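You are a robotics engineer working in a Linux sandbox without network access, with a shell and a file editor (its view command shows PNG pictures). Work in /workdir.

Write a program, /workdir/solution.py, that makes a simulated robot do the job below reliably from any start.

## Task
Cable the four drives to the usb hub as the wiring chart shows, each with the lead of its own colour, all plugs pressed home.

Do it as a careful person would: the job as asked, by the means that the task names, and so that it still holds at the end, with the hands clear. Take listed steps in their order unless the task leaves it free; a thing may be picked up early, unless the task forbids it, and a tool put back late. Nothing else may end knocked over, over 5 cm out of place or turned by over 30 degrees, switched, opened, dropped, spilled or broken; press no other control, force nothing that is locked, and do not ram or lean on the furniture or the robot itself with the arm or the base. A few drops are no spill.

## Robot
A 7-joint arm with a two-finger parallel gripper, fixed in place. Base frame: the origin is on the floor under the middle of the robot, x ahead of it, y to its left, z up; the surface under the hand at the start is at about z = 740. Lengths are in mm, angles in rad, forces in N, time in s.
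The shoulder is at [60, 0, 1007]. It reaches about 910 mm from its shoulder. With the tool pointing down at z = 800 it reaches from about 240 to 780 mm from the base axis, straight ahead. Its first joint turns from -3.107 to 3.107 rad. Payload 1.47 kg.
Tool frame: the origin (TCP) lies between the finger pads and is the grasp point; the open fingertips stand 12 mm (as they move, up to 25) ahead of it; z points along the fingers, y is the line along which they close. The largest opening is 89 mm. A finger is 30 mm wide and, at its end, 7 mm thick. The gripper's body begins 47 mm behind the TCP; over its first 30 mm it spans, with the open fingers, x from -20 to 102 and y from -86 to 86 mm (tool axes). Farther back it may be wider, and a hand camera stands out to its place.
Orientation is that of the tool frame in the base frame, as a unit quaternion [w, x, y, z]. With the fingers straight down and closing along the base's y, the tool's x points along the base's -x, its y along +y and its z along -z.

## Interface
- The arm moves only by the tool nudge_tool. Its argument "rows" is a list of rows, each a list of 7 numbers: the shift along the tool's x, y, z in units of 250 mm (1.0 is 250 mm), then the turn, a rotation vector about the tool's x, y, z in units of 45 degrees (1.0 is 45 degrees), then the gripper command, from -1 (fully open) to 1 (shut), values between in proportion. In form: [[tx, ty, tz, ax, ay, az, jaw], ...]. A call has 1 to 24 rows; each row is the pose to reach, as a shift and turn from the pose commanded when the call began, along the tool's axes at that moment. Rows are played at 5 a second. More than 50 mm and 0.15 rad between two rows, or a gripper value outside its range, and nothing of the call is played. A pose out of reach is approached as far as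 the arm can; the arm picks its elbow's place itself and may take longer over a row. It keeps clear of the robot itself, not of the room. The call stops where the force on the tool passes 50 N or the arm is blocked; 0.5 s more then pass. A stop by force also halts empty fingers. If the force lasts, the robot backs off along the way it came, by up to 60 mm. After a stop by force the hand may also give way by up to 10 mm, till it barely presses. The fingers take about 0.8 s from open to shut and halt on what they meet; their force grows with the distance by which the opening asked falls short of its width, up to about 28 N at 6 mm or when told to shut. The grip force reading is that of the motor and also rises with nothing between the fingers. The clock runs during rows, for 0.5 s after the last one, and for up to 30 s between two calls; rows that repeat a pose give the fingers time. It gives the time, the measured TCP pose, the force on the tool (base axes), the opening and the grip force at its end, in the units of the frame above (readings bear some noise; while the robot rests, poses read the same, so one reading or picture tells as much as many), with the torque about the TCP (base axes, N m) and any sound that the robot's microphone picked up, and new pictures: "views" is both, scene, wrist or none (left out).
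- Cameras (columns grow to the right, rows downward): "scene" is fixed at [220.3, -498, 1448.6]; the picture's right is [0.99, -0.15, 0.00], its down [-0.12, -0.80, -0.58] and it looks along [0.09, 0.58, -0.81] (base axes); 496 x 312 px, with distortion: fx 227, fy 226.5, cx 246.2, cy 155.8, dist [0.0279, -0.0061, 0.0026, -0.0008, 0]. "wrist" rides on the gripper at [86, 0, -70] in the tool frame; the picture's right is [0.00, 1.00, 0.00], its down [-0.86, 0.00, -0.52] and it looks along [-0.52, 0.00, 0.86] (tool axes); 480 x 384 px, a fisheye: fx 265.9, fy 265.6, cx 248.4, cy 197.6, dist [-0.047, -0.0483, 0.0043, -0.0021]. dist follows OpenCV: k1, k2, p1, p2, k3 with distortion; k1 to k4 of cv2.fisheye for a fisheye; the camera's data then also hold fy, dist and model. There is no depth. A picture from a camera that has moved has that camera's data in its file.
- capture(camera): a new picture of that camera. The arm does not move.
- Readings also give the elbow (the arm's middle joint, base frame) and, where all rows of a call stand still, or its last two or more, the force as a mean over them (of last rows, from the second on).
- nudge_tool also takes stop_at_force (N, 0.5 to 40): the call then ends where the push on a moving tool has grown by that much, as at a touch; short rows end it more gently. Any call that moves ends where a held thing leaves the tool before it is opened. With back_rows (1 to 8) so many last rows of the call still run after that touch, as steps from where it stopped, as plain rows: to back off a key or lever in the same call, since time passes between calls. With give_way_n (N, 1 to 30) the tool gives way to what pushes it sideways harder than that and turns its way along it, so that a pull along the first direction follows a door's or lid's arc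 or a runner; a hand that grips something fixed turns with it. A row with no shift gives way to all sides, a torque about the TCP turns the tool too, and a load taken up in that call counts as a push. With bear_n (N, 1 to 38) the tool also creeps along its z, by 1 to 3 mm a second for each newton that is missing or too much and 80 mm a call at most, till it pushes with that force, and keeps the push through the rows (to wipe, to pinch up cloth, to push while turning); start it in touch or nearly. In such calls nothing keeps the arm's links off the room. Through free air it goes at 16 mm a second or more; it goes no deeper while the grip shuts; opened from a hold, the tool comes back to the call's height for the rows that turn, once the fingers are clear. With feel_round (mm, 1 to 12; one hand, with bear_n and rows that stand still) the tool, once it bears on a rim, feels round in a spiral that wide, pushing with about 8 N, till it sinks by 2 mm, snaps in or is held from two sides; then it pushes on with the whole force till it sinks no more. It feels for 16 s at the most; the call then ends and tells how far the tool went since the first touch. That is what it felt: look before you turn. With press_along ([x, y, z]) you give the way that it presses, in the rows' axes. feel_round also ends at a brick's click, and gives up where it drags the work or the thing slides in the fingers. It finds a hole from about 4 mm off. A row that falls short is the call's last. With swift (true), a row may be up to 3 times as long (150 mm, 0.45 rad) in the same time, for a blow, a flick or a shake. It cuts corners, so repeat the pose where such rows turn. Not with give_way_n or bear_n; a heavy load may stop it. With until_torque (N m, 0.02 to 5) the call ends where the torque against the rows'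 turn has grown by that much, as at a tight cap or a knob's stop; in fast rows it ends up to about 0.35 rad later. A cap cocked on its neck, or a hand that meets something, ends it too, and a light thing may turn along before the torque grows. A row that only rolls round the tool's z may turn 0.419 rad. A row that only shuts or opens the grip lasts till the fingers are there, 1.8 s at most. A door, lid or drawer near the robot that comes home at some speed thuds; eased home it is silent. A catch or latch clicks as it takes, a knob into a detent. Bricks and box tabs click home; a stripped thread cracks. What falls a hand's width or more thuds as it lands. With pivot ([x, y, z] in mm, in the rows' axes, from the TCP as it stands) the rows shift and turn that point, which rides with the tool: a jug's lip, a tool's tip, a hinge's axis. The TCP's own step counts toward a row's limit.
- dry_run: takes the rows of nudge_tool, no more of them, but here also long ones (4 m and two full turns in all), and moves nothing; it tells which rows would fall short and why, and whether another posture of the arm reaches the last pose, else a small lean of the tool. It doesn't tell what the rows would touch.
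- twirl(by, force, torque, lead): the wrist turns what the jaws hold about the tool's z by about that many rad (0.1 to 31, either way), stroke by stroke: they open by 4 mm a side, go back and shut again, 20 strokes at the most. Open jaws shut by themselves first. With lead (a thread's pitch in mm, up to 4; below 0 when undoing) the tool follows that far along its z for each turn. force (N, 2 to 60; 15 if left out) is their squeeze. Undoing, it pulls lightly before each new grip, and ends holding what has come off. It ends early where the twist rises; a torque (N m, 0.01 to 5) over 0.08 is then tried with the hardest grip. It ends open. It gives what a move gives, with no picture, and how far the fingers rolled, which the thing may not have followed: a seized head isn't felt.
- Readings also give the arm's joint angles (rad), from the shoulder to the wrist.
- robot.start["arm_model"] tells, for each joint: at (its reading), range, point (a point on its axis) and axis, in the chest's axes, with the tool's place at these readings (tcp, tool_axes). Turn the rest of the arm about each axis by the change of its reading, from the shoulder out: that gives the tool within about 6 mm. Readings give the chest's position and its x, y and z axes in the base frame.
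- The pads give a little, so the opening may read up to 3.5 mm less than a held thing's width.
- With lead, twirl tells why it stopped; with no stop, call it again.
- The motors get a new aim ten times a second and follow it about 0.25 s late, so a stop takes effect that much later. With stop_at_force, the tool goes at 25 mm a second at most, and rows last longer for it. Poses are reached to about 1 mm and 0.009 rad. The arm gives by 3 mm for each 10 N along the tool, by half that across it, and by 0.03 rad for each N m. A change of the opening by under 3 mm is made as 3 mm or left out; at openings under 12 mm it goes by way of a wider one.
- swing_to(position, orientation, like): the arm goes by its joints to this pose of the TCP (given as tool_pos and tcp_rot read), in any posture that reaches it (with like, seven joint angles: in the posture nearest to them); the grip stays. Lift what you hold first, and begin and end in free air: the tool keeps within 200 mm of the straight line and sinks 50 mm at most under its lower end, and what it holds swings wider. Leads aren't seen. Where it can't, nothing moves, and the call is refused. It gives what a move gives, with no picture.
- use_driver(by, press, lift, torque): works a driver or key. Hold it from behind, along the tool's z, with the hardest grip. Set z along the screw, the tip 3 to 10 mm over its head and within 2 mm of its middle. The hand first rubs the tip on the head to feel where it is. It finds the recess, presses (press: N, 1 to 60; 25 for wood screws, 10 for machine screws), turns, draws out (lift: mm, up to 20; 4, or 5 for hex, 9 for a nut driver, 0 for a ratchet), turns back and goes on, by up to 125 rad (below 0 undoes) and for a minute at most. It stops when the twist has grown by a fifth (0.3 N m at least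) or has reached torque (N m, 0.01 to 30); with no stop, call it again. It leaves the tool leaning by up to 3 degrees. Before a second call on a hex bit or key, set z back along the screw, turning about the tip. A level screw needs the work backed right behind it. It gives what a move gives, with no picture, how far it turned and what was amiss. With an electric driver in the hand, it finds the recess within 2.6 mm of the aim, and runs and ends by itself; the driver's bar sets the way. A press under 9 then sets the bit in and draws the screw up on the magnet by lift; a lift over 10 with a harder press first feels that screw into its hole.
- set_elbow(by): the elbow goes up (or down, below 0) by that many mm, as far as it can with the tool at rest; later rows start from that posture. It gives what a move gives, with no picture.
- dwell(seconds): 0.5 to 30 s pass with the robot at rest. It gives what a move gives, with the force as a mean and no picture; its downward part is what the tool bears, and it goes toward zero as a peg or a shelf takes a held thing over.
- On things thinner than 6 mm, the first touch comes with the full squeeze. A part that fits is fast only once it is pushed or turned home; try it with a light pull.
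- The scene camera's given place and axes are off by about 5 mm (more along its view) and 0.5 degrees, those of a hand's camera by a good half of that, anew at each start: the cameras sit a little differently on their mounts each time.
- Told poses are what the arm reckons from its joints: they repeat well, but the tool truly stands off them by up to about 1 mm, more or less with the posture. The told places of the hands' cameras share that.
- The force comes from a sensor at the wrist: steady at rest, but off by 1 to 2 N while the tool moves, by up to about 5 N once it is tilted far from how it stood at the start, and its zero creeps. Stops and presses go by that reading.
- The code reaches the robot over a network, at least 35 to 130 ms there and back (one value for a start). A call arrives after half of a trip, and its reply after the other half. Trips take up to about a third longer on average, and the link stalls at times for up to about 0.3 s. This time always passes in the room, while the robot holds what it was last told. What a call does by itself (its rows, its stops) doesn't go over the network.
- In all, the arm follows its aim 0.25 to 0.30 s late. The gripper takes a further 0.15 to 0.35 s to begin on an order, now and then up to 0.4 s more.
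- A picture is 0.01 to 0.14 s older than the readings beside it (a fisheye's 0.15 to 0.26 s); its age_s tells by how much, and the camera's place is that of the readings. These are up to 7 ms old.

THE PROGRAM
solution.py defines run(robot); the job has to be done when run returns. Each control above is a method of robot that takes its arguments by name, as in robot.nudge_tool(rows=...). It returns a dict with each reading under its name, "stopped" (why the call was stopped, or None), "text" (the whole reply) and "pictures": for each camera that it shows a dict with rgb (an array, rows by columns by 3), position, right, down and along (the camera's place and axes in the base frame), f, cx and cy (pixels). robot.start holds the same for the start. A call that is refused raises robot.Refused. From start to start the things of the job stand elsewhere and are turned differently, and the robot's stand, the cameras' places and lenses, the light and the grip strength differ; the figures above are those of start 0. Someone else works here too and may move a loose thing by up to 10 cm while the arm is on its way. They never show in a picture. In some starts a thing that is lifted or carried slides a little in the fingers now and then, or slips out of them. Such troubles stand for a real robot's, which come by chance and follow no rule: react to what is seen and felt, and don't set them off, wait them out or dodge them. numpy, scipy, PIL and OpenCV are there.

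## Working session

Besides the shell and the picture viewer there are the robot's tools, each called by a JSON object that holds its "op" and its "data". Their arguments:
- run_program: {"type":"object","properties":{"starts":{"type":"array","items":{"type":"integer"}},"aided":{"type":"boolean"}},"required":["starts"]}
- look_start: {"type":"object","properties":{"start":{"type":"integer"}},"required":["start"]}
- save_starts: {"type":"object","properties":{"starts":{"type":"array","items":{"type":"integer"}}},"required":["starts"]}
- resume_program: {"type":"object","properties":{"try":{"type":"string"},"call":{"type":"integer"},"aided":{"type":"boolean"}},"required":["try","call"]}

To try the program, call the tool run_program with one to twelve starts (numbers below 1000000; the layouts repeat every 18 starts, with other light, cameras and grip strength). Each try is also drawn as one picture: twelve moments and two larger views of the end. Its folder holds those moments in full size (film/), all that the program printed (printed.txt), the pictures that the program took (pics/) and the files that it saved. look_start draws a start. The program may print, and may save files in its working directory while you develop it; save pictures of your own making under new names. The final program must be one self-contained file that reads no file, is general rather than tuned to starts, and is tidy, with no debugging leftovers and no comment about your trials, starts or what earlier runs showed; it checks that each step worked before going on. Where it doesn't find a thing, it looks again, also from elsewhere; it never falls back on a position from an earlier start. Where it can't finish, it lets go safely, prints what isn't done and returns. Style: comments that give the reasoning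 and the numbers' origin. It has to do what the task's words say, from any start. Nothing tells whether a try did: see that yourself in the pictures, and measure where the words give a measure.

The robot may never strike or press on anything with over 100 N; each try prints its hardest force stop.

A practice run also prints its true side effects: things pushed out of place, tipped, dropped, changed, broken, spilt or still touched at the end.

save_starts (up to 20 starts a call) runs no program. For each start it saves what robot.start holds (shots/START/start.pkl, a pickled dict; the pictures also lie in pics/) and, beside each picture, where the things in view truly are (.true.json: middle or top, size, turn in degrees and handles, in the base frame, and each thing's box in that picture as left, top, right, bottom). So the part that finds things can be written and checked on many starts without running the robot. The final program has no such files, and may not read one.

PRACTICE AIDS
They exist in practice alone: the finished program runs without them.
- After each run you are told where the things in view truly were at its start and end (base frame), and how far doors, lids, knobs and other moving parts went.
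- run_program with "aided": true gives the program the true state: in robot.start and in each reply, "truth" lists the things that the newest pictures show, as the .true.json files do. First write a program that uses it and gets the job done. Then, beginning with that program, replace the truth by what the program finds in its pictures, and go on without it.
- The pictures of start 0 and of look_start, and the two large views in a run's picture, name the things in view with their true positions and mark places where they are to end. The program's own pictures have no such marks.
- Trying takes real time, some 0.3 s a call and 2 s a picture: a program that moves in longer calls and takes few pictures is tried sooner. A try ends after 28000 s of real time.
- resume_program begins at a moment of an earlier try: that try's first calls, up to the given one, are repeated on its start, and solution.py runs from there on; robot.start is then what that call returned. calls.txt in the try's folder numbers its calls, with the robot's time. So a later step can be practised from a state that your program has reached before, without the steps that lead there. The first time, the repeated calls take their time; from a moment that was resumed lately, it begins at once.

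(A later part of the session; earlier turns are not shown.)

{"op": "run_program", "data": {"starts": [198,199,200,201,202,203,204,205,206,207,209,211], "aided": true}}

```text
start 198: the program ran to its end; ended at 1534 s after 949 calls; force stops 0; side effects: none; picture: runs/035_start198/film.png
truly, at the start (base frame, mm): red usb lead middle [381.0, -289.0, 743.0]; red usb plug middle [270.0, -180.0, 744.0], turned -130.0 degrees; red usb plug middle [509.0, -378.0, 744.0], turned -130.0 degrees; yellow usb lead middle [614.0, -19.0, 743.0]; yellow usb plug middle [524.0, 108.0, 744.0], turned -149.0 degrees; yellow usb plug middle [682.0, -159.0, 744.0], turned -149.0 degrees; green usb lead middle [555.0, -93.0, 743.0]; green usb plug middle [447.0, 18.0, 744.0], turned -141.0 degrees; green usb plug middle [644.0, -221.0, 744.0], turned -141.0 degrees; blue usb lead middle [322.0, -333.0, 743.0]; blue usb plug middle [206.0, -229.0, 744.0], turned -127.0 degrees; blue usb plug middle [453.0, -416.0, 744.0], turned -127.0 degrees; power pack middle [297.0, -438.0, 753.0], turned -41.0 degrees; brown card box left side middle [191.0, -441.0, 741.0], turned to 0.0 degrees (shut 90.0, open 0.0); brown card box left front ear middle [122.0, -372.0, 741.0], turned to -0.0 degrees (shut 90.0, open 0.0); brown card box left back ear middle [258.0, -509.0, 741.0], turned to 0.0 degrees (shut 90.0, open 0.0)
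truly, at the end (base frame, mm): red usb lead middle [433.0, -174.0, 845.0]; red usb plug middle [506.0, -167.0, 843.0], turned 133.0 degrees; red usb plug middle [388.0, -134.0, 801.0], turned -45.0 degrees; yellow usb lead middle [505.0, -137.0, 856.0]; yellow usb plug middle [448.0, -75.0, 801.0], turned 135.0 degrees; yellow usb plug middle [475.0, -195.0, 844.0], turned 131.0 degrees; green usb lead middle [419.0, -162.0, 859.0]; green usb plug middle [443.0, -223.0, 844.0], turned -50.0 degrees; green usb plug middle [358.0, -164.0, 801.0], turned 136.0 degrees; blue usb lead middle [440.0, -170.0, 837.0]; blue usb plug middle [411.0, -251.0, 843.0], turned -50.0 degrees; blue usb plug middle [417.0, -105.0, 801.0], turned -44.0 degrees; drive bank middle [480.0, -233.0, 785.0], turned -139.0 degrees; usb hub middle [405.0, -122.0, 764.0], turned -135.0 degrees; wiring chart middle [688.0, -421.0, 873.0], turned -130.0 degrees; power pack middle [297.0, -438.0, 753.0], turned -41.0 degrees
truly, parts that move: brown card box left side turns from 90 (shut) to 0 (open) degrees: 0 at the start, 0 to 0 on the way, 0 at the end; brown card box left front ear turns from 90 (shut) to 0 (open) degrees: -0 at the start, -0 to -0 on the way, -0 at the end; brown card box left back ear turns from 90 (shut) to 0 (open) degrees: 0 at the start, 0 to 0 on the way, 0 at the end; door lever turns from 0 (shut) to 40 (open) degrees: -0 at the start, -0 to -0 on the way, -0 at the end; brown card box left lid wing turns from 90 (shut) to 0 (open) degrees: 0 at the start, 0 to 0 on the way, 0 at the end; brown card box front wall turns from 90 (shut) to 0 (open) degrees: -0 at the start, -0 to -0 on the way, -0 at the end; brown card box wall top turns from 90 (shut) to 0 (open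) degrees: -0 at the start, -0 to -0 on the way, -0 at the end; brown card box inner wall turns from 90 (shut) to 0 (open) degrees: 0 at the start, 0 to 0 on the way, 0 at the end
Trying again: the fingers are 5 mm apart, not 6 mm as on a plug.
All eight plugs are home.
real 2246 cpu 135

start 199: the program ran to its end; ended at 2045 s after 1196 calls; force stops 1, the hardest at 50 N; side effects: none; picture: runs/035_start199/film.png
truly, at the start (base frame, mm): red usb lead middle [414.0, 427.0, 743.0]; red usb plug middle [297.0, 325.0, 744.0], turned -44.0 degrees; red usb plug middle [513.0, 546.0, 744.0], turned -44.0 degrees; yellow usb lead middle [169.0, 659.0, 743.0]; yellow usb plug middle [62.0, 546.0, 744.0], turned -48.0 degrees; yellow usb plug middle [293.0, 752.0, 744.0], turned -48.0 degrees; green usb lead middle [234.0, 591.0, 743.0]; green usb plug middle [162.0, 458.0, 744.0], turned -33.0 degrees; green usb plug middle [331.0, 717.0, 744.0], turned -33.0 degrees; blue usb lead middle [487.0, 380.0, 743.0]; blue usb plug middle [362.0, 288.0, 744.0], turned -49.0 degrees; blue usb plug middle [596.0, 491.0, 744.0], turned -49.0 degrees; usb hub middle [268.0, 484.0, 764.0], turned -47.0 degrees; drive bank middle [370.0, 575.0, 785.0], turned -45.0 degrees
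truly, at the end (base frame, mm): red usb lead middle [312.0, 515.0, 868.0]; red usb plug middle [279.0, 467.0, 801.0], turned -135.0 degrees; red usb plug middle [303.0, 597.0, 843.0], turned 46.0 degrees; yellow usb lead middle [275.0, 588.0, 855.0]; yellow usb plug middle [221.0, 528.0, 801.0], turned -135.0 degrees; yellow usb plug middle [333.0, 567.0, 843.0], turned -137.0 degrees; green usb lead middle [321.0, 488.0, 843.0]; green usb plug middle [362.0, 537.0, 843.0], turned -134.0 degrees; blue usb lead middle [333.0, 506.0, 854.0]; blue usb plug middle [393.0, 508.0, 844.0], turned 45.0 degrees; blue usb plug middle [250.0, 497.0, 801.0], turned 42.0 degrees; usb hub middle [268.0, 485.0, 764.0], turned -47.0 degrees; drive bank middle [370.0, 575.0, 785.0], turned -45.0 degrees
truly, parts that move: brown card box left front ear turns from 90 (shut) to 0 (open) degrees: -0 at the start, -0 to -0 on the way, -0 at the end; door lever turns from 0 (shut) to 40 (open) degrees: -0 at the start, -0 to -0 on the way, -0 at the end; brown card box left back ear turns from 90 (shut) to 0 (open) degrees: 0 at the start, 0 to 0 on the way, 0 at the end; brown card box left side turns from 90 (shut) to 0 (open) degrees: 0 at the start, 0 to 0 on the way, 0 at the end; brown card box left lid wing turns from 90 (shut) to 0 (open) degrees: 0 at the start, 0 to 0 on the way, 0 at the end; brown card box wall top turns from 90 (shut) to 0 (open) degrees: -0 at the start, -0 to -0 on the way, -0 at the end; brown card box inner wall turns from 90 (shut) to 0 (open) degrees: 0 at the start, 0 to 0 on the way, 0 at the end; brown card box front wall turns from 90 (shut) to 0 (open) degrees: -0 at the start, -0 to -0 on the way, -0 at the end
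Trying again: the fingers are 4 mm apart, not 6 mm as on a plug.
Trying again: the red plug was not felt to be home.
Trying again: the red plug was not felt to be home.
Trying again: the green plug was not felt to be home.
Trying again: the green plug was not felt to be home.
Not done: last push on the red plug in the bank.
real 2801 cpu 144

start 200: the program ran to its end; ended at 1536 s after 914 calls; force stops 0; side effects: none; picture: runs/035_start200/film.png
truly, at the start (base frame, mm): red usb lead middle [344.0, 356.0, 743.0]; red usb plug middle [222.0, 259.0, 744.0], turned -47.0 degrees; red usb plug middle [448.0, 471.0, 744.0], turned -47.0 degrees; yellow usb lead middle [70.0, 617.0, 743.0]; yellow usb plug middle [-17.0, 488.0, 744.0], turned -38.0 degrees; yellow usb plug middle [176.0, 731.0, 744.0], turned -38.0 degrees; green usb lead middle [171.0, 561.0, 743.0]; green usb plug middle [68.0, 445.0, 744.0], turned -46.0 degrees; green usb plug middle [292.0, 659.0, 744.0], turned -46.0 degrees; blue usb lead middle [384.0, 304.0, 743.0]; blue usb plug middle [281.0, 188.0, 744.0], turned -37.0 degrees; blue usb plug middle [468.0, 435.0, 744.0], turned -37.0 degrees; usb hub middle [194.0, 397.0, 764.0], turned -43.0 degrees; drive bank middle [291.0, 504.0, 785.0], turned -45.0 degrees
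truly, at the end (base frame, mm): red usb lead middle [225.0, 448.0, 842.0]; red usb plug middle [224.0, 526.0, 843.0], turned -134.0 degrees; red usb plug middle [206.0, 380.0, 801.0], turned 47.0 degrees; yellow usb lead middle [200.0, 508.0, 857.0]; yellow usb plug middle [145.0, 437.0, 801.0], turned -132.0 degrees; yellow usb plug middle [254.0, 496.0, 843.0], turned -133.0 degrees; green usb lead middle [237.0, 418.0, 859.0]; green usb plug middle [284.0, 466.0, 843.0], turned 45.0 degrees; green usb plug middle [237.0, 352.0, 801.0], turned -132.0 degrees; blue usb lead middle [262.0, 431.0, 843.0]; blue usb plug middle [313.0, 436.0, 843.0], turned 46.0 degrees; blue usb plug middle [175.0, 409.0, 801.0], turned 47.0 degrees; usb hub middle [194.0, 397.0, 764.0], turned -43.0 degrees; drive bank middle [291.0, 504.0, 785.0], turned -45.0 degrees
truly, parts that move: brown card box left front ear turns from 90 (shut) to 0 (open) degrees: -0 at the start, -0 to -0 on the way, -0 at the end; brown card box left side turns from 90 (shut) to 0 (open) degrees: 0 at the start, 0 to 0 on the way, 0 at the end; brown card box left back ear turns from 90 (shut) to 0 (open) degrees: 0 at the start, 0 to 0 on the way, 0 at the end; brown card box left lid wing turns from 90 (shut) to 0 (open) degrees: 0 at the start, 0 to 0 on the way, 0 at the end; brown card box wall top turns from 90 (shut) to 0 (open) degrees: -0 at the start, -0 to -0 on the way, -0 at the end; brown card box inner wall turns from 90 (shut) to 0 (open) degrees: 0 at the start, 0 to 0 on the way, 0 at the end; brown card box front wall turns from 90 (shut) to 0 (open) degrees: -0 at the start, -0 to -0 on the way, -0 at the end
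All eight plugs are home.
real 2303 cpu 125

start 201: the program ran to its end; ended at 1655 s after 948 calls; force stops 0; side effects: none; picture: runs/035_start201/film.png
truly, at the start (base frame, mm): red usb lead middle [529.0, 327.0, 743.0]; red usb plug middle [410.0, 226.0, 744.0], turned -45.0 degrees; red usb plug middle [629.0, 446.0, 744.0], turned -45.0 degrees; yellow usb lead middle [270.0, 560.0, 743.0]; yellow usb plug middle [175.0, 436.0, 744.0], turned -42.0 degrees; yellow usb plug middle [383.0, 666.0, 744.0], turned -42.0 degrees; green usb lead middle [308.0, 531.0, 743.0]; green usb plug middle [206.0, 413.0, 744.0], turned -46.0 degrees; green usb plug middle [428.0, 630.0, 744.0], turned -46.0 degrees; blue usb lead middle [578.0, 272.0, 743.0]; blue usb plug middle [445.0, 193.0, 744.0], turned -55.0 degrees; blue usb plug middle [698.0, 371.0, 744.0], turned -55.0 degrees; usb hub middle [355.0, 372.0, 764.0], turned -51.0 degrees; drive bank middle [460.0, 462.0, 785.0], turned -49.0 degrees; power pack middle [686.0, 262.0, 753.0], turned 49.0 degrees; brown card box left front ear middle [620.0, 87.0, 741.0], turned to -0.0 degrees (shut 90.0, open 0.0)
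truly, at the end (base frame, mm): red usb lead middle [390.0, 407.0, 873.0]; red usb plug middle [395.0, 488.0, 843.0], turned -137.0 degrees; red usb plug middle [365.0, 354.0, 801.0], turned 38.0 degrees; yellow usb lead middle [372.0, 483.0, 869.0]; yellow usb plug middle [313.0, 421.0, 801.0], turned -141.0 degrees; yellow usb plug middle [422.0, 457.0, 843.0], turned -139.0 degrees; green usb lead middle [448.0, 369.0, 862.0]; green usb plug middle [450.0, 425.0, 843.0], turned -139.0 degrees; green usb plug middle [391.0, 321.0, 801.0], turned -144.0 degrees; blue usb lead middle [424.0, 399.0, 851.0]; blue usb plug middle [478.0, 393.0, 843.0], turned 42.0 degrees; blue usb plug middle [339.0, 388.0, 801.0], turned 37.0 degrees; usb hub middle [356.0, 373.0, 764.0], turned -52.0 degrees; drive bank middle [460.0, 462.0, 785.0], turned -49.0 degrees
truly, parts that move: brown card box left front ear turns from 90 (shut) to 0 (open) degrees: -0 at the start, -0 to -0 on the way, -0 at the end; brown card box left side turns from 90 (shut) to 0 (open) degrees: 0 at the start, 0 to 0 on the way, 0 at the end; brown card box left back ear turns from 90 (shut) to 0 (open) degrees: 0 at the start, 0 to 0 on the way, 0 at the end; brown card box left lid wing turns from 90 (shut) to 0 (open) degrees: 0 at the start, 0 to 0 on the way, 0 at the end; brown card box inner wall turns from 90 (shut) to 0 (open) degrees: 0 at the start, 0 to 0 on the way, 0 at the end; brown card box wall top turns from 90 (shut) to 0 (open) degrees: -0 at the start, -0 to -0 on the way, -0 at the end
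Trying again: a move ended early (stopped in row 1: the held thing left the tool; the commanded pose is now the measured one).
Trying again: the green plug was not felt to be home.
All eight plugs are home.
real 2329 cpu 123

start 202: the program ran to its end; ended at 2095 s after 1248 calls; force stops 1, the hardest at 50 N; side effects: none; picture: runs/035_start202/film.png
truly, at the start (base frame, mm): red usb lead middle [438.0, -68.0, 743.0]; red usb plug middle [284.0, -46.0, 744.0], turned -94.0 degrees; red usb plug middle [594.0, -66.0, 744.0], turned -94.0 degrees; yellow usb lead middle [452.0, 276.0, 743.0]; yellow usb plug middle [302.0, 235.0, 744.0], turned -79.0 degrees; yellow usb plug middle [607.0, 292.0, 744.0], turned -79.0 degrees; green usb lead middle [430.0, 204.0, 743.0]; green usb plug middle [275.0, 198.0, 744.0], turned -92.0 degrees; green usb plug middle [585.0, 185.0, 744.0], turned -92.0 degrees; blue usb lead middle [510.0, -156.0, 743.0]; blue usb plug middle [357.0, -129.0, 744.0], turned -95.0 degrees; blue usb plug middle [665.0, -157.0, 744.0], turned -95.0 degrees; usb hub middle [375.0, 60.0, 764.0], turned -94.0 degrees; drive bank middle [510.0, 65.0, 785.0], turned -88.0 degrees; wiring chart middle [757.0, 97.0, 873.0], turned -89.0 degrees
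truly, at the end (base frame, mm): red usb lead middle [429.0, 55.0, 846.0]; red usb plug middle [476.0, 127.0, 843.0], turned -176.0 degrees; red usb plug middle [371.0, 41.0, 801.0], turned -5.0 degrees; yellow usb lead middle [457.0, 138.0, 863.0]; yellow usb plug middle [379.0, 125.0, 801.0], turned -5.0 degrees; yellow usb plug middle [478.0, 85.0, 844.0], turned -178.0 degrees; green usb lead middle [418.0, -14.0, 890.0]; green usb plug middle [479.0, 43.0, 843.0], turned -177.0 degrees; green usb plug middle [368.0, -1.0, 801.0], turned -4.0 degrees; blue usb lead middle [440.0, 34.0, 857.0]; blue usb plug middle [480.0, 1.0, 843.0], turned 2.0 degrees; blue usb plug middle [375.0, 83.0, 801.0], turned -6.0 degrees; usb hub middle [377.0, 61.0, 764.0], turned -95.0 degrees; drive bank middle [510.0, 65.0, 785.0], turned -88.0 degrees; wiring chart middle [757.0, 97.0, 873.0], turned -89.0 degrees
truly, parts that move: brown card box left front ear turns from 90 (shut) to 0 (open) degrees: -0 at the start, -0 to -0 on the way, -0 at the end; brown card box left back ear turns from 90 (shut) to 0 (open) degrees: 0 at the start, 0 to 0 on the way, 0 at the end; brown card box left side turns from 90 (shut) to 0 (open) degrees: 0 at the start, 0 to 0 on the way, 0 at the end; brown card box left lid wing turns from 90 (shut) to 0 (open) degrees: 0 at the start, 0 to 0 on the way, 0 at the end; brown card box wall top turns from 90 (shut) to 0 (open) degrees: -0 at the start, -0 to -0 on the way, -0 at the end; brown card box front wall turns from 90 (shut) to 0 (open) degrees: -0 at the start, -0 to -0 on the way, -0 at the end; door lever turns from 0 (shut) to 40 (open) degrees: -0 at the start, -0 to -0 on the way, -0 at the end; brown card box inner wall turns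 from 90 (shut) to 0 (open) degrees: 0 at the start, 0 to 0 on the way, 0 at the end
Trying again: the yellow plug slipped: the fingers are 3 mm apart.
Trying again: the red plug was not felt to be home.
Trying again: the fingers are 4 mm apart, not 6 mm as on a plug.
All eight plugs are home.
real 2823 cpu 174

start 203: the program ran to its end; ended at 1906 s after 1111 calls; force stops 0; side effects: none; picture: runs/035_start203/film.png
truly, at the start (base frame, mm): red usb lead middle [400.0, 281.0, 743.0]; red usb plug middle [279.0, 182.0, 744.0], turned -46.0 degrees; red usb plug middle [503.0, 397.0, 744.0], turned -46.0 degrees; yellow usb lead middle [158.0, 519.0, 743.0]; yellow usb plug middle [61.0, 397.0, 744.0], turned -43.0 degrees; yellow usb plug middle [272.0, 624.0, 744.0], turned -43.0 degrees; green usb lead middle [217.0, 469.0, 743.0]; green usb plug middle [123.0, 345.0, 744.0], turned -42.0 degrees; green usb plug middle [329.0, 577.0, 744.0], turned -42.0 degrees; blue usb lead middle [491.0, 257.0, 743.0]; blue usb plug middle [352.0, 186.0, 744.0], turned -58.0 degrees; blue usb plug middle [616.0, 349.0, 744.0], turned -58.0 degrees; usb hub middle [265.0, 341.0, 764.0], turned -49.0 degrees; drive bank middle [369.0, 439.0, 785.0], turned -44.0 degrees; door lever middle [-307.0, 502.0, 1021.0], turned to -0.0 degrees (shut 0.0, open 40.0)
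truly, at the end (base frame, mm): red usb lead middle [310.0, 369.0, 839.0]; red usb plug middle [302.0, 460.0, 843.0], turned -132.0 degrees; red usb plug middle [276.0, 323.0, 801.0], turned 42.0 degrees; yellow usb lead middle [257.0, 388.0, 842.0]; yellow usb plug middle [221.0, 387.0, 801.0], turned 43.0 degrees; yellow usb plug middle [332.0, 431.0, 843.0], turned -132.0 degrees; green usb lead middle [363.0, 341.0, 831.0]; green usb plug middle [304.0, 291.0, 801.0], turned -138.0 degrees; green usb plug middle [362.0, 402.0, 843.0], turned 47.0 degrees; blue usb lead middle [336.0, 373.0, 858.0]; blue usb plug middle [393.0, 373.0, 843.0], turned 47.0 degrees; blue usb plug middle [248.0, 355.0, 801.0], turned 40.0 degrees; usb hub middle [265.0, 341.0, 764.0], turned -49.0 degrees; door lever middle [-307.0, 502.0, 1021.0], turned to -0.0 degrees (shut 0.0, open 40.0); drive bank middle [369.0, 439.0, 785.0], turned -44.0 degrees
truly, parts that move: door lever turns from 0 (shut) to 40 (open) degrees: -0 at the start, -0 to -0 on the way, -0 at the end; brown card box left front ear turns from 90 (shut) to 0 (open) degrees: -0 at the start, -0 to -0 on the way, -0 at the end; brown card box left back ear turns from 90 (shut) to 0 (open) degrees: 0 at the start, 0 to 0 on the way, 0 at the end; brown card box left side turns from 90 (shut) to 0 (open) degrees: 0 at the start, 0 to 0 on the way, 0 at the end; brown card box left lid wing turns from 90 (shut) to 0 (open) degrees: 0 at the start, 0 to 0 on the way, 0 at the end; brown card box wall top turns from 90 (shut) to 0 (open) degrees: -0 at the start, -0 to -0 on the way, -0 at the end; brown card box inner wall turns from 90 (shut) to 0 (open) degrees: 0 at the start, 0 to 0 on the way, 0 at the end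; brown card box front wall turns from 90 (shut) to 0 (open) degrees: -0 at the start, -0 to -0 on the way, -0 at the end
Trying again: the blue lead was not lifted (stopped in row 8: the held thing left the tool; the commanded pose is now the measured one).
Trying again: the yellow plug slipped: the fingers are 3 mm apart.
Trying again: the fingers are 4 mm apart, not 6 mm as on a plug.
All eight plugs are home.
real 2803 cpu 151

start 204: the program ran to its end; ended at 1939 s after 1228 calls; force stops 0; side effects: none; picture: runs/035_start204/film.png
truly, at the start (base frame, mm): red usb lead middle [393.0, 371.0, 743.0]; red usb plug middle [266.0, 281.0, 744.0], turned -50.0 degrees; red usb plug middle [504.0, 480.0, 744.0], turned -50.0 degrees; yellow usb lead middle [167.0, 633.0, 743.0]; yellow usb plug middle [55.0, 525.0, 744.0], turned -51.0 degrees; yellow usb plug middle [294.0, 722.0, 744.0], turned -50.0 degrees; green usb lead middle [222.0, 533.0, 743.0]; green usb plug middle [137.0, 403.0, 744.0], turned -38.0 degrees; green usb plug middle [326.0, 648.0, 744.0], turned -38.0 degrees; blue usb lead middle [499.0, 338.0, 743.0]; blue usb plug middle [404.0, 216.0, 744.0], turned -33.0 degrees; blue usb plug middle [574.0, 475.0, 744.0], turned -33.0 degrees; usb hub middle [270.0, 411.0, 764.0], turned -45.0 degrees; drive bank middle [366.0, 505.0, 785.0], turned -43.0 degrees; power pack middle [580.0, 297.0, 753.0], turned 49.0 degrees; brown card box left front ear middle [514.0, 122.0, 741.0], turned to -0.0 degrees (shut 90.0, open 0.0)
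truly, at the end (base frame, mm): red usb lead middle [317.0, 440.0, 843.0]; red usb plug middle [282.0, 394.0, 801.0], turned -134.0 degrees; red usb plug middle [298.0, 526.0, 843.0], turned 47.0 degrees; yellow usb lead middle [262.0, 509.0, 860.0]; yellow usb plug middle [222.0, 453.0, 801.0], turned -133.0 degrees; yellow usb plug middle [329.0, 497.0, 843.0], turned -134.0 degrees; green usb lead middle [332.0, 417.0, 846.0]; green usb plug middle [312.0, 364.0, 801.0], turned 46.0 degrees; green usb plug middle [360.0, 468.0, 843.0], turned -132.0 degrees; blue usb lead middle [329.0, 455.0, 831.0]; blue usb plug middle [390.0, 439.0, 843.0], turned 47.0 degrees; blue usb plug middle [252.0, 424.0, 801.0], turned 45.0 degrees; drive bank middle [366.0, 505.0, 785.0], turned -43.0 degrees; usb hub middle [270.0, 411.0, 764.0], turned -45.0 degrees; wiring chart middle [559.0, 734.0, 873.0], turned -46.0 degrees; power pack middle [580.0, 297.0, 753.0], turned 49.0 degrees
truly, parts that move: brown card box left front ear turns from 90 (shut) to 0 (open) degrees: -0 at the start, -0 to -0 on the way, -0 at the end; brown card box left side turns from 90 (shut) to 0 (open) degrees: 0 at the start, 0 to 0 on the way, 0 at the end; brown card box left back ear turns from 90 (shut) to 0 (open) degrees: 0 at the start, 0 to 0 on the way, 0 at the end; brown card box left lid wing turns from 90 (shut) to 0 (open) degrees: 0 at the start, 0 to 0 on the way, 0 at the end; brown card box wall top turns from 90 (shut) to 0 (open) degrees: -0 at the start, -0 to -0 on the way, -0 at the end; brown card box inner wall turns from 90 (shut) to 0 (open) degrees: 0 at the start, 0 to 0 on the way, 0 at the end; brown card box front wall turns from 90 (shut) to 0 (open) degrees: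 -0 at the start, -0 to -0 on the way, -0 at the end
Trying again: the fingers are 3 mm apart, not 6 mm as on a plug.
Trying again: the fingers are 28 mm apart, not 6 mm as on a plug.
Trying again: the red plug was not felt to be home.
Trying again: the fingers are 3 mm apart, not 6 mm as on a plug.
Trying again: the fingers are 3 mm apart, not 6 mm as on a plug.
Not done: last push on the red plug in the bank.
real 2850 cpu 159

start 205: the program ran to its end; ended at 2096 s after 1243 calls; force stops 0; side effects: none; picture: runs/035_start205/film.png
truly, at the start (base frame, mm): red usb lead middle [447.0, -150.0, 743.0]; red usb plug middle [311.0, -82.0, 744.0], turned -108.0 degrees; red usb plug middle [596.0, -174.0, 744.0], turned -95.0 degrees; yellow usb lead middle [436.0, 247.0, 743.0]; yellow usb plug middle [280.0, 242.0, 744.0], turned -93.0 degrees; yellow usb plug middle [590.0, 228.0, 744.0], turned -93.0 degrees; green usb lead middle [419.0, 150.0, 744.0]; green usb plug middle [277.0, 108.0, 744.0], turned -69.0 degrees; green usb plug middle [576.0, 153.0, 744.0], turned -83.0 degrees; blue usb lead middle [450.0, -138.0, 744.0]; blue usb plug middle [295.0, -131.0, 744.0], turned -88.0 degrees; blue usb plug middle [605.0, -121.0, 744.0], turned -89.0 degrees; usb hub middle [379.0, 48.0, 764.0], turned -93.0 degrees; drive bank middle [511.0, 37.0, 785.0], turned -92.0 degrees; door lever middle [89.0, 572.0, 1021.0], turned to -0.0 degrees (shut 0.0, open 40.0)
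truly, at the end (base frame, mm): red usb lead middle [440.0, 49.0, 857.0]; red usb plug middle [482.0, 101.0, 843.0], turned 180.0 degrees; red usb plug middle [374.0, 27.0, 801.0], turned -4.0 degrees; yellow usb lead middle [459.0, 106.0, 835.0]; yellow usb plug middle [378.0, 111.0, 801.0], turned 178.0 degrees; yellow usb plug middle [481.0, 59.0, 843.0], turned 179.0 degrees; green usb lead middle [436.0, 13.0, 882.0]; green usb plug middle [372.0, -15.0, 801.0], turned 179.0 degrees; green usb plug middle [479.0, 17.0, 844.0], turned -2.0 degrees; blue usb lead middle [437.0, 57.0, 881.0]; blue usb plug middle [477.0, -25.0, 843.0], turned -3.0 degrees; blue usb plug middle [376.0, 69.0, 801.0], turned 175.0 degrees; drive bank middle [511.0, 37.0, 785.0], turned -92.0 degrees; usb hub middle [379.0, 48.0, 764.0], turned -93.0 degrees; wiring chart middle [758.0, 85.0, 873.0], turned -92.0 degrees; power pack middle [520.0, -250.0, 753.0], turned 4.0 degrees
truly, parts that move: door lever turns from 0 (shut) to 40 (open) degrees: -0 at the start, -0 to -0 on the way, -0 at the end; brown card box left back ear turns from 90 (shut) to 0 (open) degrees: 0 at the start, 0 to 0 on the way, 0 at the end; brown card box left side turns from 90 (shut) to 0 (open) degrees: 0 at the start, 0 to 0 on the way, 0 at the end; brown card box left front ear turns from 90 (shut) to 0 (open) degrees: -0 at the start, -0 to -0 on the way, -0 at the end; brown card box left lid wing turns from 90 (shut) to 0 (open) degrees: 0 at the start, 0 to 0 on the way, 0 at the end; brown card box front wall turns from 90 (shut) to 0 (open) degrees: -0 at the start, -0 to -0 on the way, -0 at the end; brown card box wall top turns from 90 (shut) to 0 (open) degrees: -0 at the start, -0 to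 -0 on the way, -0 at the end; brown card box inner wall turns from 90 (shut) to 0 (open) degrees: 0 at the start, 0 to 0 on the way, 0 at the end
Trying again: the red lead was not lifted (stopped in row 7: the held thing left the tool; the commanded pose is now the measured one).
Trying again: a move ended early (stopped in row 3: the held thing left the tool; the commanded pose is now the measured one).
Trying again: the fingers are 4 mm apart, not 6 mm as on a plug.
Trying again: the red plug was not felt to be home.
All eight plugs are home.
real 2986 cpu 152

start 206: the program ran to its end; ended at 1593 s after 939 calls; force stops 1, the hardest at 50 N; side effects: none; picture: runs/035_start206/film.png
truly, at the start (base frame, mm): red usb lead middle [444.0, 393.0, 743.0]; red usb plug middle [320.0, 299.0, 744.0], turned -48.0 degrees; red usb plug middle [551.0, 506.0, 744.0], turned -48.0 degrees; yellow usb lead middle [191.0, 653.0, 743.0]; yellow usb plug middle [68.0, 557.0, 744.0], turned -57.0 degrees; yellow usb plug middle [327.0, 728.0, 744.0], turned -57.0 degrees; green usb lead middle [252.0, 609.0, 743.0]; green usb plug middle [152.0, 489.0, 744.0], turned -45.0 degrees; green usb plug middle [369.0, 710.0, 744.0], turned -45.0 degrees; blue usb lead middle [511.0, 331.0, 743.0]; blue usb plug middle [374.0, 257.0, 744.0], turned -57.0 degrees; blue usb plug middle [634.0, 426.0, 744.0], turned -57.0 degrees; door lever middle [-271.0, 609.0, 1021.0], turned to -0.0 degrees (shut 0.0, open 40.0); door middle [-475.0, 404.0, 999.0], turned to 0.0 degrees (shut 0.0, open 100.0); usb hub middle [299.0, 441.0, 764.0], turned -45.0 degrees
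truly, at the end (base frame, mm): red usb lead middle [328.0, 489.0, 848.0]; red usb plug middle [337.0, 566.0, 843.0], turned -133.0 degrees; red usb plug middle [311.0, 423.0, 801.0], turned 46.0 degrees; yellow usb lead middle [305.0, 542.0, 856.0]; yellow usb plug middle [252.0, 482.0, 801.0], turned -133.0 degrees; yellow usb plug middle [367.0, 536.0, 843.0], turned -135.0 degrees; green usb lead middle [349.0, 471.0, 846.0]; green usb plug middle [397.0, 507.0, 843.0], turned 44.0 degrees; green usb plug middle [341.0, 393.0, 801.0], turned -133.0 degrees; blue usb lead middle [375.0, 472.0, 851.0]; blue usb plug middle [427.0, 477.0, 843.0], turned 44.0 degrees; blue usb plug middle [281.0, 453.0, 801.0], turned 45.0 degrees; drive bank middle [404.0, 544.0, 785.0], turned -45.0 degrees; usb hub middle [299.0, 441.0, 764.0], turned -45.0 degrees; wiring chart middle [548.0, 741.0, 873.0], turned -46.0 degrees; power pack middle [615.0, 332.0, 753.0], turned 49.0 degrees
truly, parts that move: door lever turns from 0 (shut) to 40 (open) degrees: -0 at the start, -0 to -0 on the way, -0 at the end; door turns from 0 (shut) to 100 (open) degrees: 0 at the start, 0 to 0 on the way, 0 at the end; brown card box left front ear turns from 90 (shut) to 0 (open) degrees: -0 at the start, -0 to -0 on the way, -0 at the end; brown card box left back ear turns from 90 (shut) to 0 (open) degrees: 0 at the start, 0 to 0 on the way, 0 at the end; brown card box left side turns from 90 (shut) to 0 (open) degrees: 0 at the start, 0 to 0 on the way, 0 at the end; brown card box left lid wing turns from 90 (shut) to 0 (open) degrees: 0 at the start, 0 to 0 on the way, 0 at the end; brown card box inner wall turns from 90 (shut) to 0 (open) degrees: 0 at the start, 0 to 0 on the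 way, 0 at the end; brown card box wall top turns from 90 (shut) to 0 (open) degrees: -0 at the start, -0 to -0 on the way, -0 at the end
Trying again: the red plug was not felt to be home.
All eight plugs are home.
real 2454 cpu 117

start 207: the program ran to its end; ended at 1704 s after 1016 calls; force stops 1, the hardest at 50 N; side effects: none; picture: runs/035_start207/film.png
truly, at the start (base frame, mm): red usb lead middle [379.0, 324.0, 743.0]; red usb plug middle [258.0, 226.0, 744.0], turned -46.0 degrees; red usb plug middle [482.0, 440.0, 744.0], turned -46.0 degrees; yellow usb lead middle [141.0, 593.0, 743.0]; yellow usb plug middle [63.0, 458.0, 744.0], turned -35.0 degrees; yellow usb plug middle [240.0, 713.0, 744.0], turned -35.0 degrees; green usb lead middle [194.0, 535.0, 743.0]; green usb plug middle [94.0, 416.0, 744.0], turned -45.0 degrees; green usb plug middle [312.0, 636.0, 744.0], turned -45.0 degrees; blue usb lead middle [424.0, 294.0, 743.0]; blue usb plug middle [295.0, 208.0, 744.0], turned -52.0 degrees; blue usb plug middle [538.0, 401.0, 744.0], turned -52.0 degrees; usb hub middle [215.0, 372.0, 764.0], turned -46.0 degrees; drive bank middle [315.0, 467.0, 785.0], turned -43.0 degrees; door lever middle [-342.0, 538.0, 1021.0], turned to -0.0 degrees (shut 0.0, open 40.0)
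truly, at the end (base frame, mm): red usb lead middle [245.0, 409.0, 847.0]; red usb plug middle [247.0, 487.0, 843.0], turned -131.0 degrees; yellow usb lead middle [219.0, 476.0, 846.0]; yellow usb plug middle [168.0, 415.0, 801.0], turned -135.0 degrees; yellow usb plug middle [278.0, 458.0, 843.0], turned -133.0 degrees; green usb lead middle [257.0, 379.0, 854.0]; green usb plug middle [308.0, 429.0, 843.0], turned 46.0 degrees; green usb plug middle [255.0, 324.0, 801.0], turned -137.0 degrees; blue usb lead middle [256.0, 411.0, 832.0]; blue usb plug middle [339.0, 400.0, 843.0], turned 49.0 degrees; drive bank middle [315.0, 467.0, 785.0], turned -43.0 degrees; power pack middle [544.0, 262.0, 753.0], turned 49.0 degrees; usb hub middle [215.0, 372.0, 764.0], turned -46.0 degrees; brown card box left side middle [547.0, 156.0, 741.0], turned to 0.0 degrees (shut 90.0, open 0.0); brown card box left back ear middle [615.0, 223.0, 741.0], turned to 0.0 degrees (shut 90.0, open 0.0); brown card box left front ear middle [478.0, 87.0, 741.0], turned to -0.0 degrees (shut 90.0, open 0.0)
truly, parts that move: door lever turns from 0 (shut) to 40 (open) degrees: -0 at the start, -0 to -0 on the way, -0 at the end; brown card box left side turns from 90 (shut) to 0 (open) degrees: 0 at the start, 0 to 0 on the way, 0 at the end; brown card box left front ear turns from 90 (shut) to 0 (open) degrees: -0 at the start, -0 to -0 on the way, -0 at the end; brown card box left back ear turns from 90 (shut) to 0 (open) degrees: 0 at the start, 0 to 0 on the way, 0 at the end; brown card box left lid wing turns from 90 (shut) to 0 (open) degrees: 0 at the start, 0 to 0 on the way, 0 at the end; brown card box inner wall turns from 90 (shut) to 0 (open) degrees: 0 at the start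, 0 to 0 on the way, 0 at the end; brown card box wall top turns from 90 (shut) to 0 (open) degrees: -0 at the start, -0 to -0 on the way, -0 at the end; brown card box front wall turns from 90 (shut) to 0 (open) degrees: -0 at the start, -0 to -0 on the way, -0 at the end
Trying again: the red plug was not felt to be home.
Trying again: the fingers are 4 mm apart, not 6 mm as on a plug.
Trying again: the blue plug was not felt to be home.
All eight plugs are home.
real 2503 cpu 135

start 209: the program ran to its end; ended at 1667 s after 971 calls; force stops 0; side effects: none; picture: runs/035_start209/film.png
truly, at the start (base frame, mm): red usb lead middle [497.0, 43.0, 743.0]; red usb plug middle [341.0, 25.0, 744.0], turned -78.0 degrees; red usb plug middle [644.0, 89.0, 744.0], turned -78.0 degrees; yellow usb lead middle [484.0, 291.0, 744.0]; yellow usb plug middle [339.0, 348.0, 744.0], turned -115.0 degrees; yellow usb plug middle [619.0, 215.0, 744.0], turned -110.0 degrees; green usb lead middle [480.0, 302.0, 743.0]; green usb plug middle [327.0, 286.0, 744.0], turned -97.0 degrees; green usb plug middle [634.0, 295.0, 744.0], turned -91.0 degrees; blue usb lead middle [483.0, -43.0, 743.0]; blue usb plug middle [330.0, -22.0, 744.0], turned -93.0 degrees; blue usb plug middle [639.0, -39.0, 744.0], turned -93.0 degrees; drive bank middle [502.0, 141.0, 785.0], turned -89.0 degrees; usb hub middle [372.0, 159.0, 764.0], turned -92.0 degrees; power pack middle [520.0, -150.0, 753.0], turned 4.0 degrees; brown card box left front ear middle [349.0, -227.0, 741.0], turned to -0.0 degrees (shut 90.0, open 0.0)
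truly, at the end (base frame, mm): red usb lead middle [392.0, 185.0, 890.0]; red usb plug middle [469.0, 204.0, 843.0], turned 179.0 degrees; red usb plug middle [367.0, 139.0, 801.0], turned 178.0 degrees; yellow usb lead middle [406.0, 208.0, 898.0]; yellow usb plug middle [470.0, 162.0, 843.0], turned 2.0 degrees; yellow usb plug middle [370.0, 222.0, 801.0], turned 177.0 degrees; green usb lead middle [413.0, 100.0, 873.0]; green usb plug middle [471.0, 120.0, 843.0], turned -180.0 degrees; green usb plug middle [366.0, 96.0, 801.0], turned 180.0 degrees; blue usb lead middle [440.0, 133.0, 850.0]; blue usb plug middle [472.0, 78.0, 843.0], turned -1.0 degrees; blue usb plug middle [369.0, 180.0, 801.0], turned 0.0 degrees; usb hub middle [372.0, 159.0, 764.0], turned -92.0 degrees; drive bank middle [502.0, 141.0, 785.0], turned -89.0 degrees
truly, parts that move: brown card box left front ear turns from 90 (shut) to 0 (open) degrees: -0 at the start, -0 to -0 on the way, -0 at the end; brown card box left side turns from 90 (shut) to 0 (open) degrees: 0 at the start, 0 to 0 on the way, 0 at the end; door lever turns from 0 (shut) to 40 (open) degrees: -0 at the start, -0 to -0 on the way, -0 at the end; brown card box left back ear turns from 90 (shut) to 0 (open) degrees: 0 at the start, 0 to 0 on the way, 0 at the end; brown card box left lid wing turns from 90 (shut) to 0 (open) degrees: 0 at the start, 0 to 0 on the way, 0 at the end; brown card box wall top turns from 90 (shut) to 0 (open) degrees: -0 at the start, -0 to -0 on the way, -0 at the end; brown card box front wall turns from 90 (shut) to 0 (open) degrees: -0 at the start, -0 to -0 on the way, -0 at the end
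Trying again: the fingers are 3 mm apart, not 6 mm as on a plug.
Trying again: the fingers are 28 mm apart, not 6 mm as on a plug.
Trying again: the fingers are 3 mm apart, not 6 mm as on a plug.
Not done: last push on the green plug in the bank.
real 2462 cpu 143

start 211: the program ran to its end; ended at 1659 s after 947 calls; force stops 0; side effects: none; picture: runs/035_start211/film.png
truly, at the start (base frame, mm): red usb lead middle [433.0, -103.0, 743.0]; red usb plug middle [278.0, -90.0, 744.0], turned -90.0 degrees; red usb plug middle [588.0, -91.0, 744.0], turned -90.0 degrees; yellow usb lead middle [456.0, 275.0, 743.0]; yellow usb plug middle [303.0, 302.0, 744.0], turned -105.0 degrees; yellow usb plug middle [602.0, 223.0, 744.0], turned -105.0 degrees; green usb lead middle [469.0, 218.0, 743.0]; green usb plug middle [315.0, 242.0, 744.0], turned -103.0 degrees; green usb plug middle [617.0, 170.0, 744.0], turned -103.0 degrees; blue usb lead middle [440.0, -166.0, 743.0]; blue usb plug middle [286.0, -149.0, 744.0], turned -92.0 degrees; blue usb plug middle [596.0, -158.0, 744.0], turned -92.0 degrees; drive bank middle [515.0, 41.0, 785.0], turned -99.0 degrees; usb hub middle [376.0, 55.0, 764.0], turned -93.0 degrees; power pack middle [520.0, -250.0, 753.0], turned 4.0 degrees; wiring chart middle [775.0, 76.0, 873.0], turned -91.0 degrees
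truly, at the end (base frame, mm): red usb lead middle [450.0, 53.0, 870.0]; red usb plug middle [370.0, 34.0, 801.0], turned -5.0 degrees; red usb plug middle [493.0, 108.0, 843.0], turned -11.0 degrees; yellow usb lead middle [464.0, 113.0, 843.0]; yellow usb plug middle [375.0, 118.0, 801.0], turned 178.0 degrees; yellow usb plug middle [487.0, 67.0, 843.0], turned 172.0 degrees; green usb lead middle [409.0, 45.0, 851.0]; green usb plug middle [481.0, 26.0, 843.0], turned -11.0 degrees; green usb plug middle [368.0, -8.0, 801.0], turned 176.0 degrees; blue usb lead middle [444.0, 66.0, 854.0]; blue usb plug middle [474.0, -16.0, 843.0], turned -11.0 degrees; drive bank middle [515.0, 41.0, 785.0], turned -99.0 degrees; power pack middle [520.0, -250.0, 753.0], turned 4.0 degrees; usb hub middle [375.0, 54.0, 764.0], turned -93.0 degrees; brown card box left side middle [447.0, -327.0, 741.0], turned to 0.0 degrees (shut 90.0, open 0.0); brown card box left back ear middle [542.0, -327.0, 741.0], turned to 0.0 degrees (shut 90.0, open 0.0)
truly, parts that move: brown card box left side turns from 90 (shut) to 0 (open) degrees: 0 at the start, 0 to 0 on the way, 0 at the end; brown card box left front ear turns from 90 (shut) to 0 (open) degrees: -0 at the start, -0 to -0 on the way, -0 at the end; brown card box left back ear turns from 90 (shut) to 0 (open) degrees: 0 at the start, 0 to 0 on the way, 0 at the end; brown card box left lid wing turns from 90 (shut) to 0 (open) degrees: 0 at the start, 0 to 0 on the way, 0 at the end
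Trying again: the hand met something.
Trying again: the yellow plug was not felt to be home.
All eight plugs are home.
real 2512 cpu 135
```

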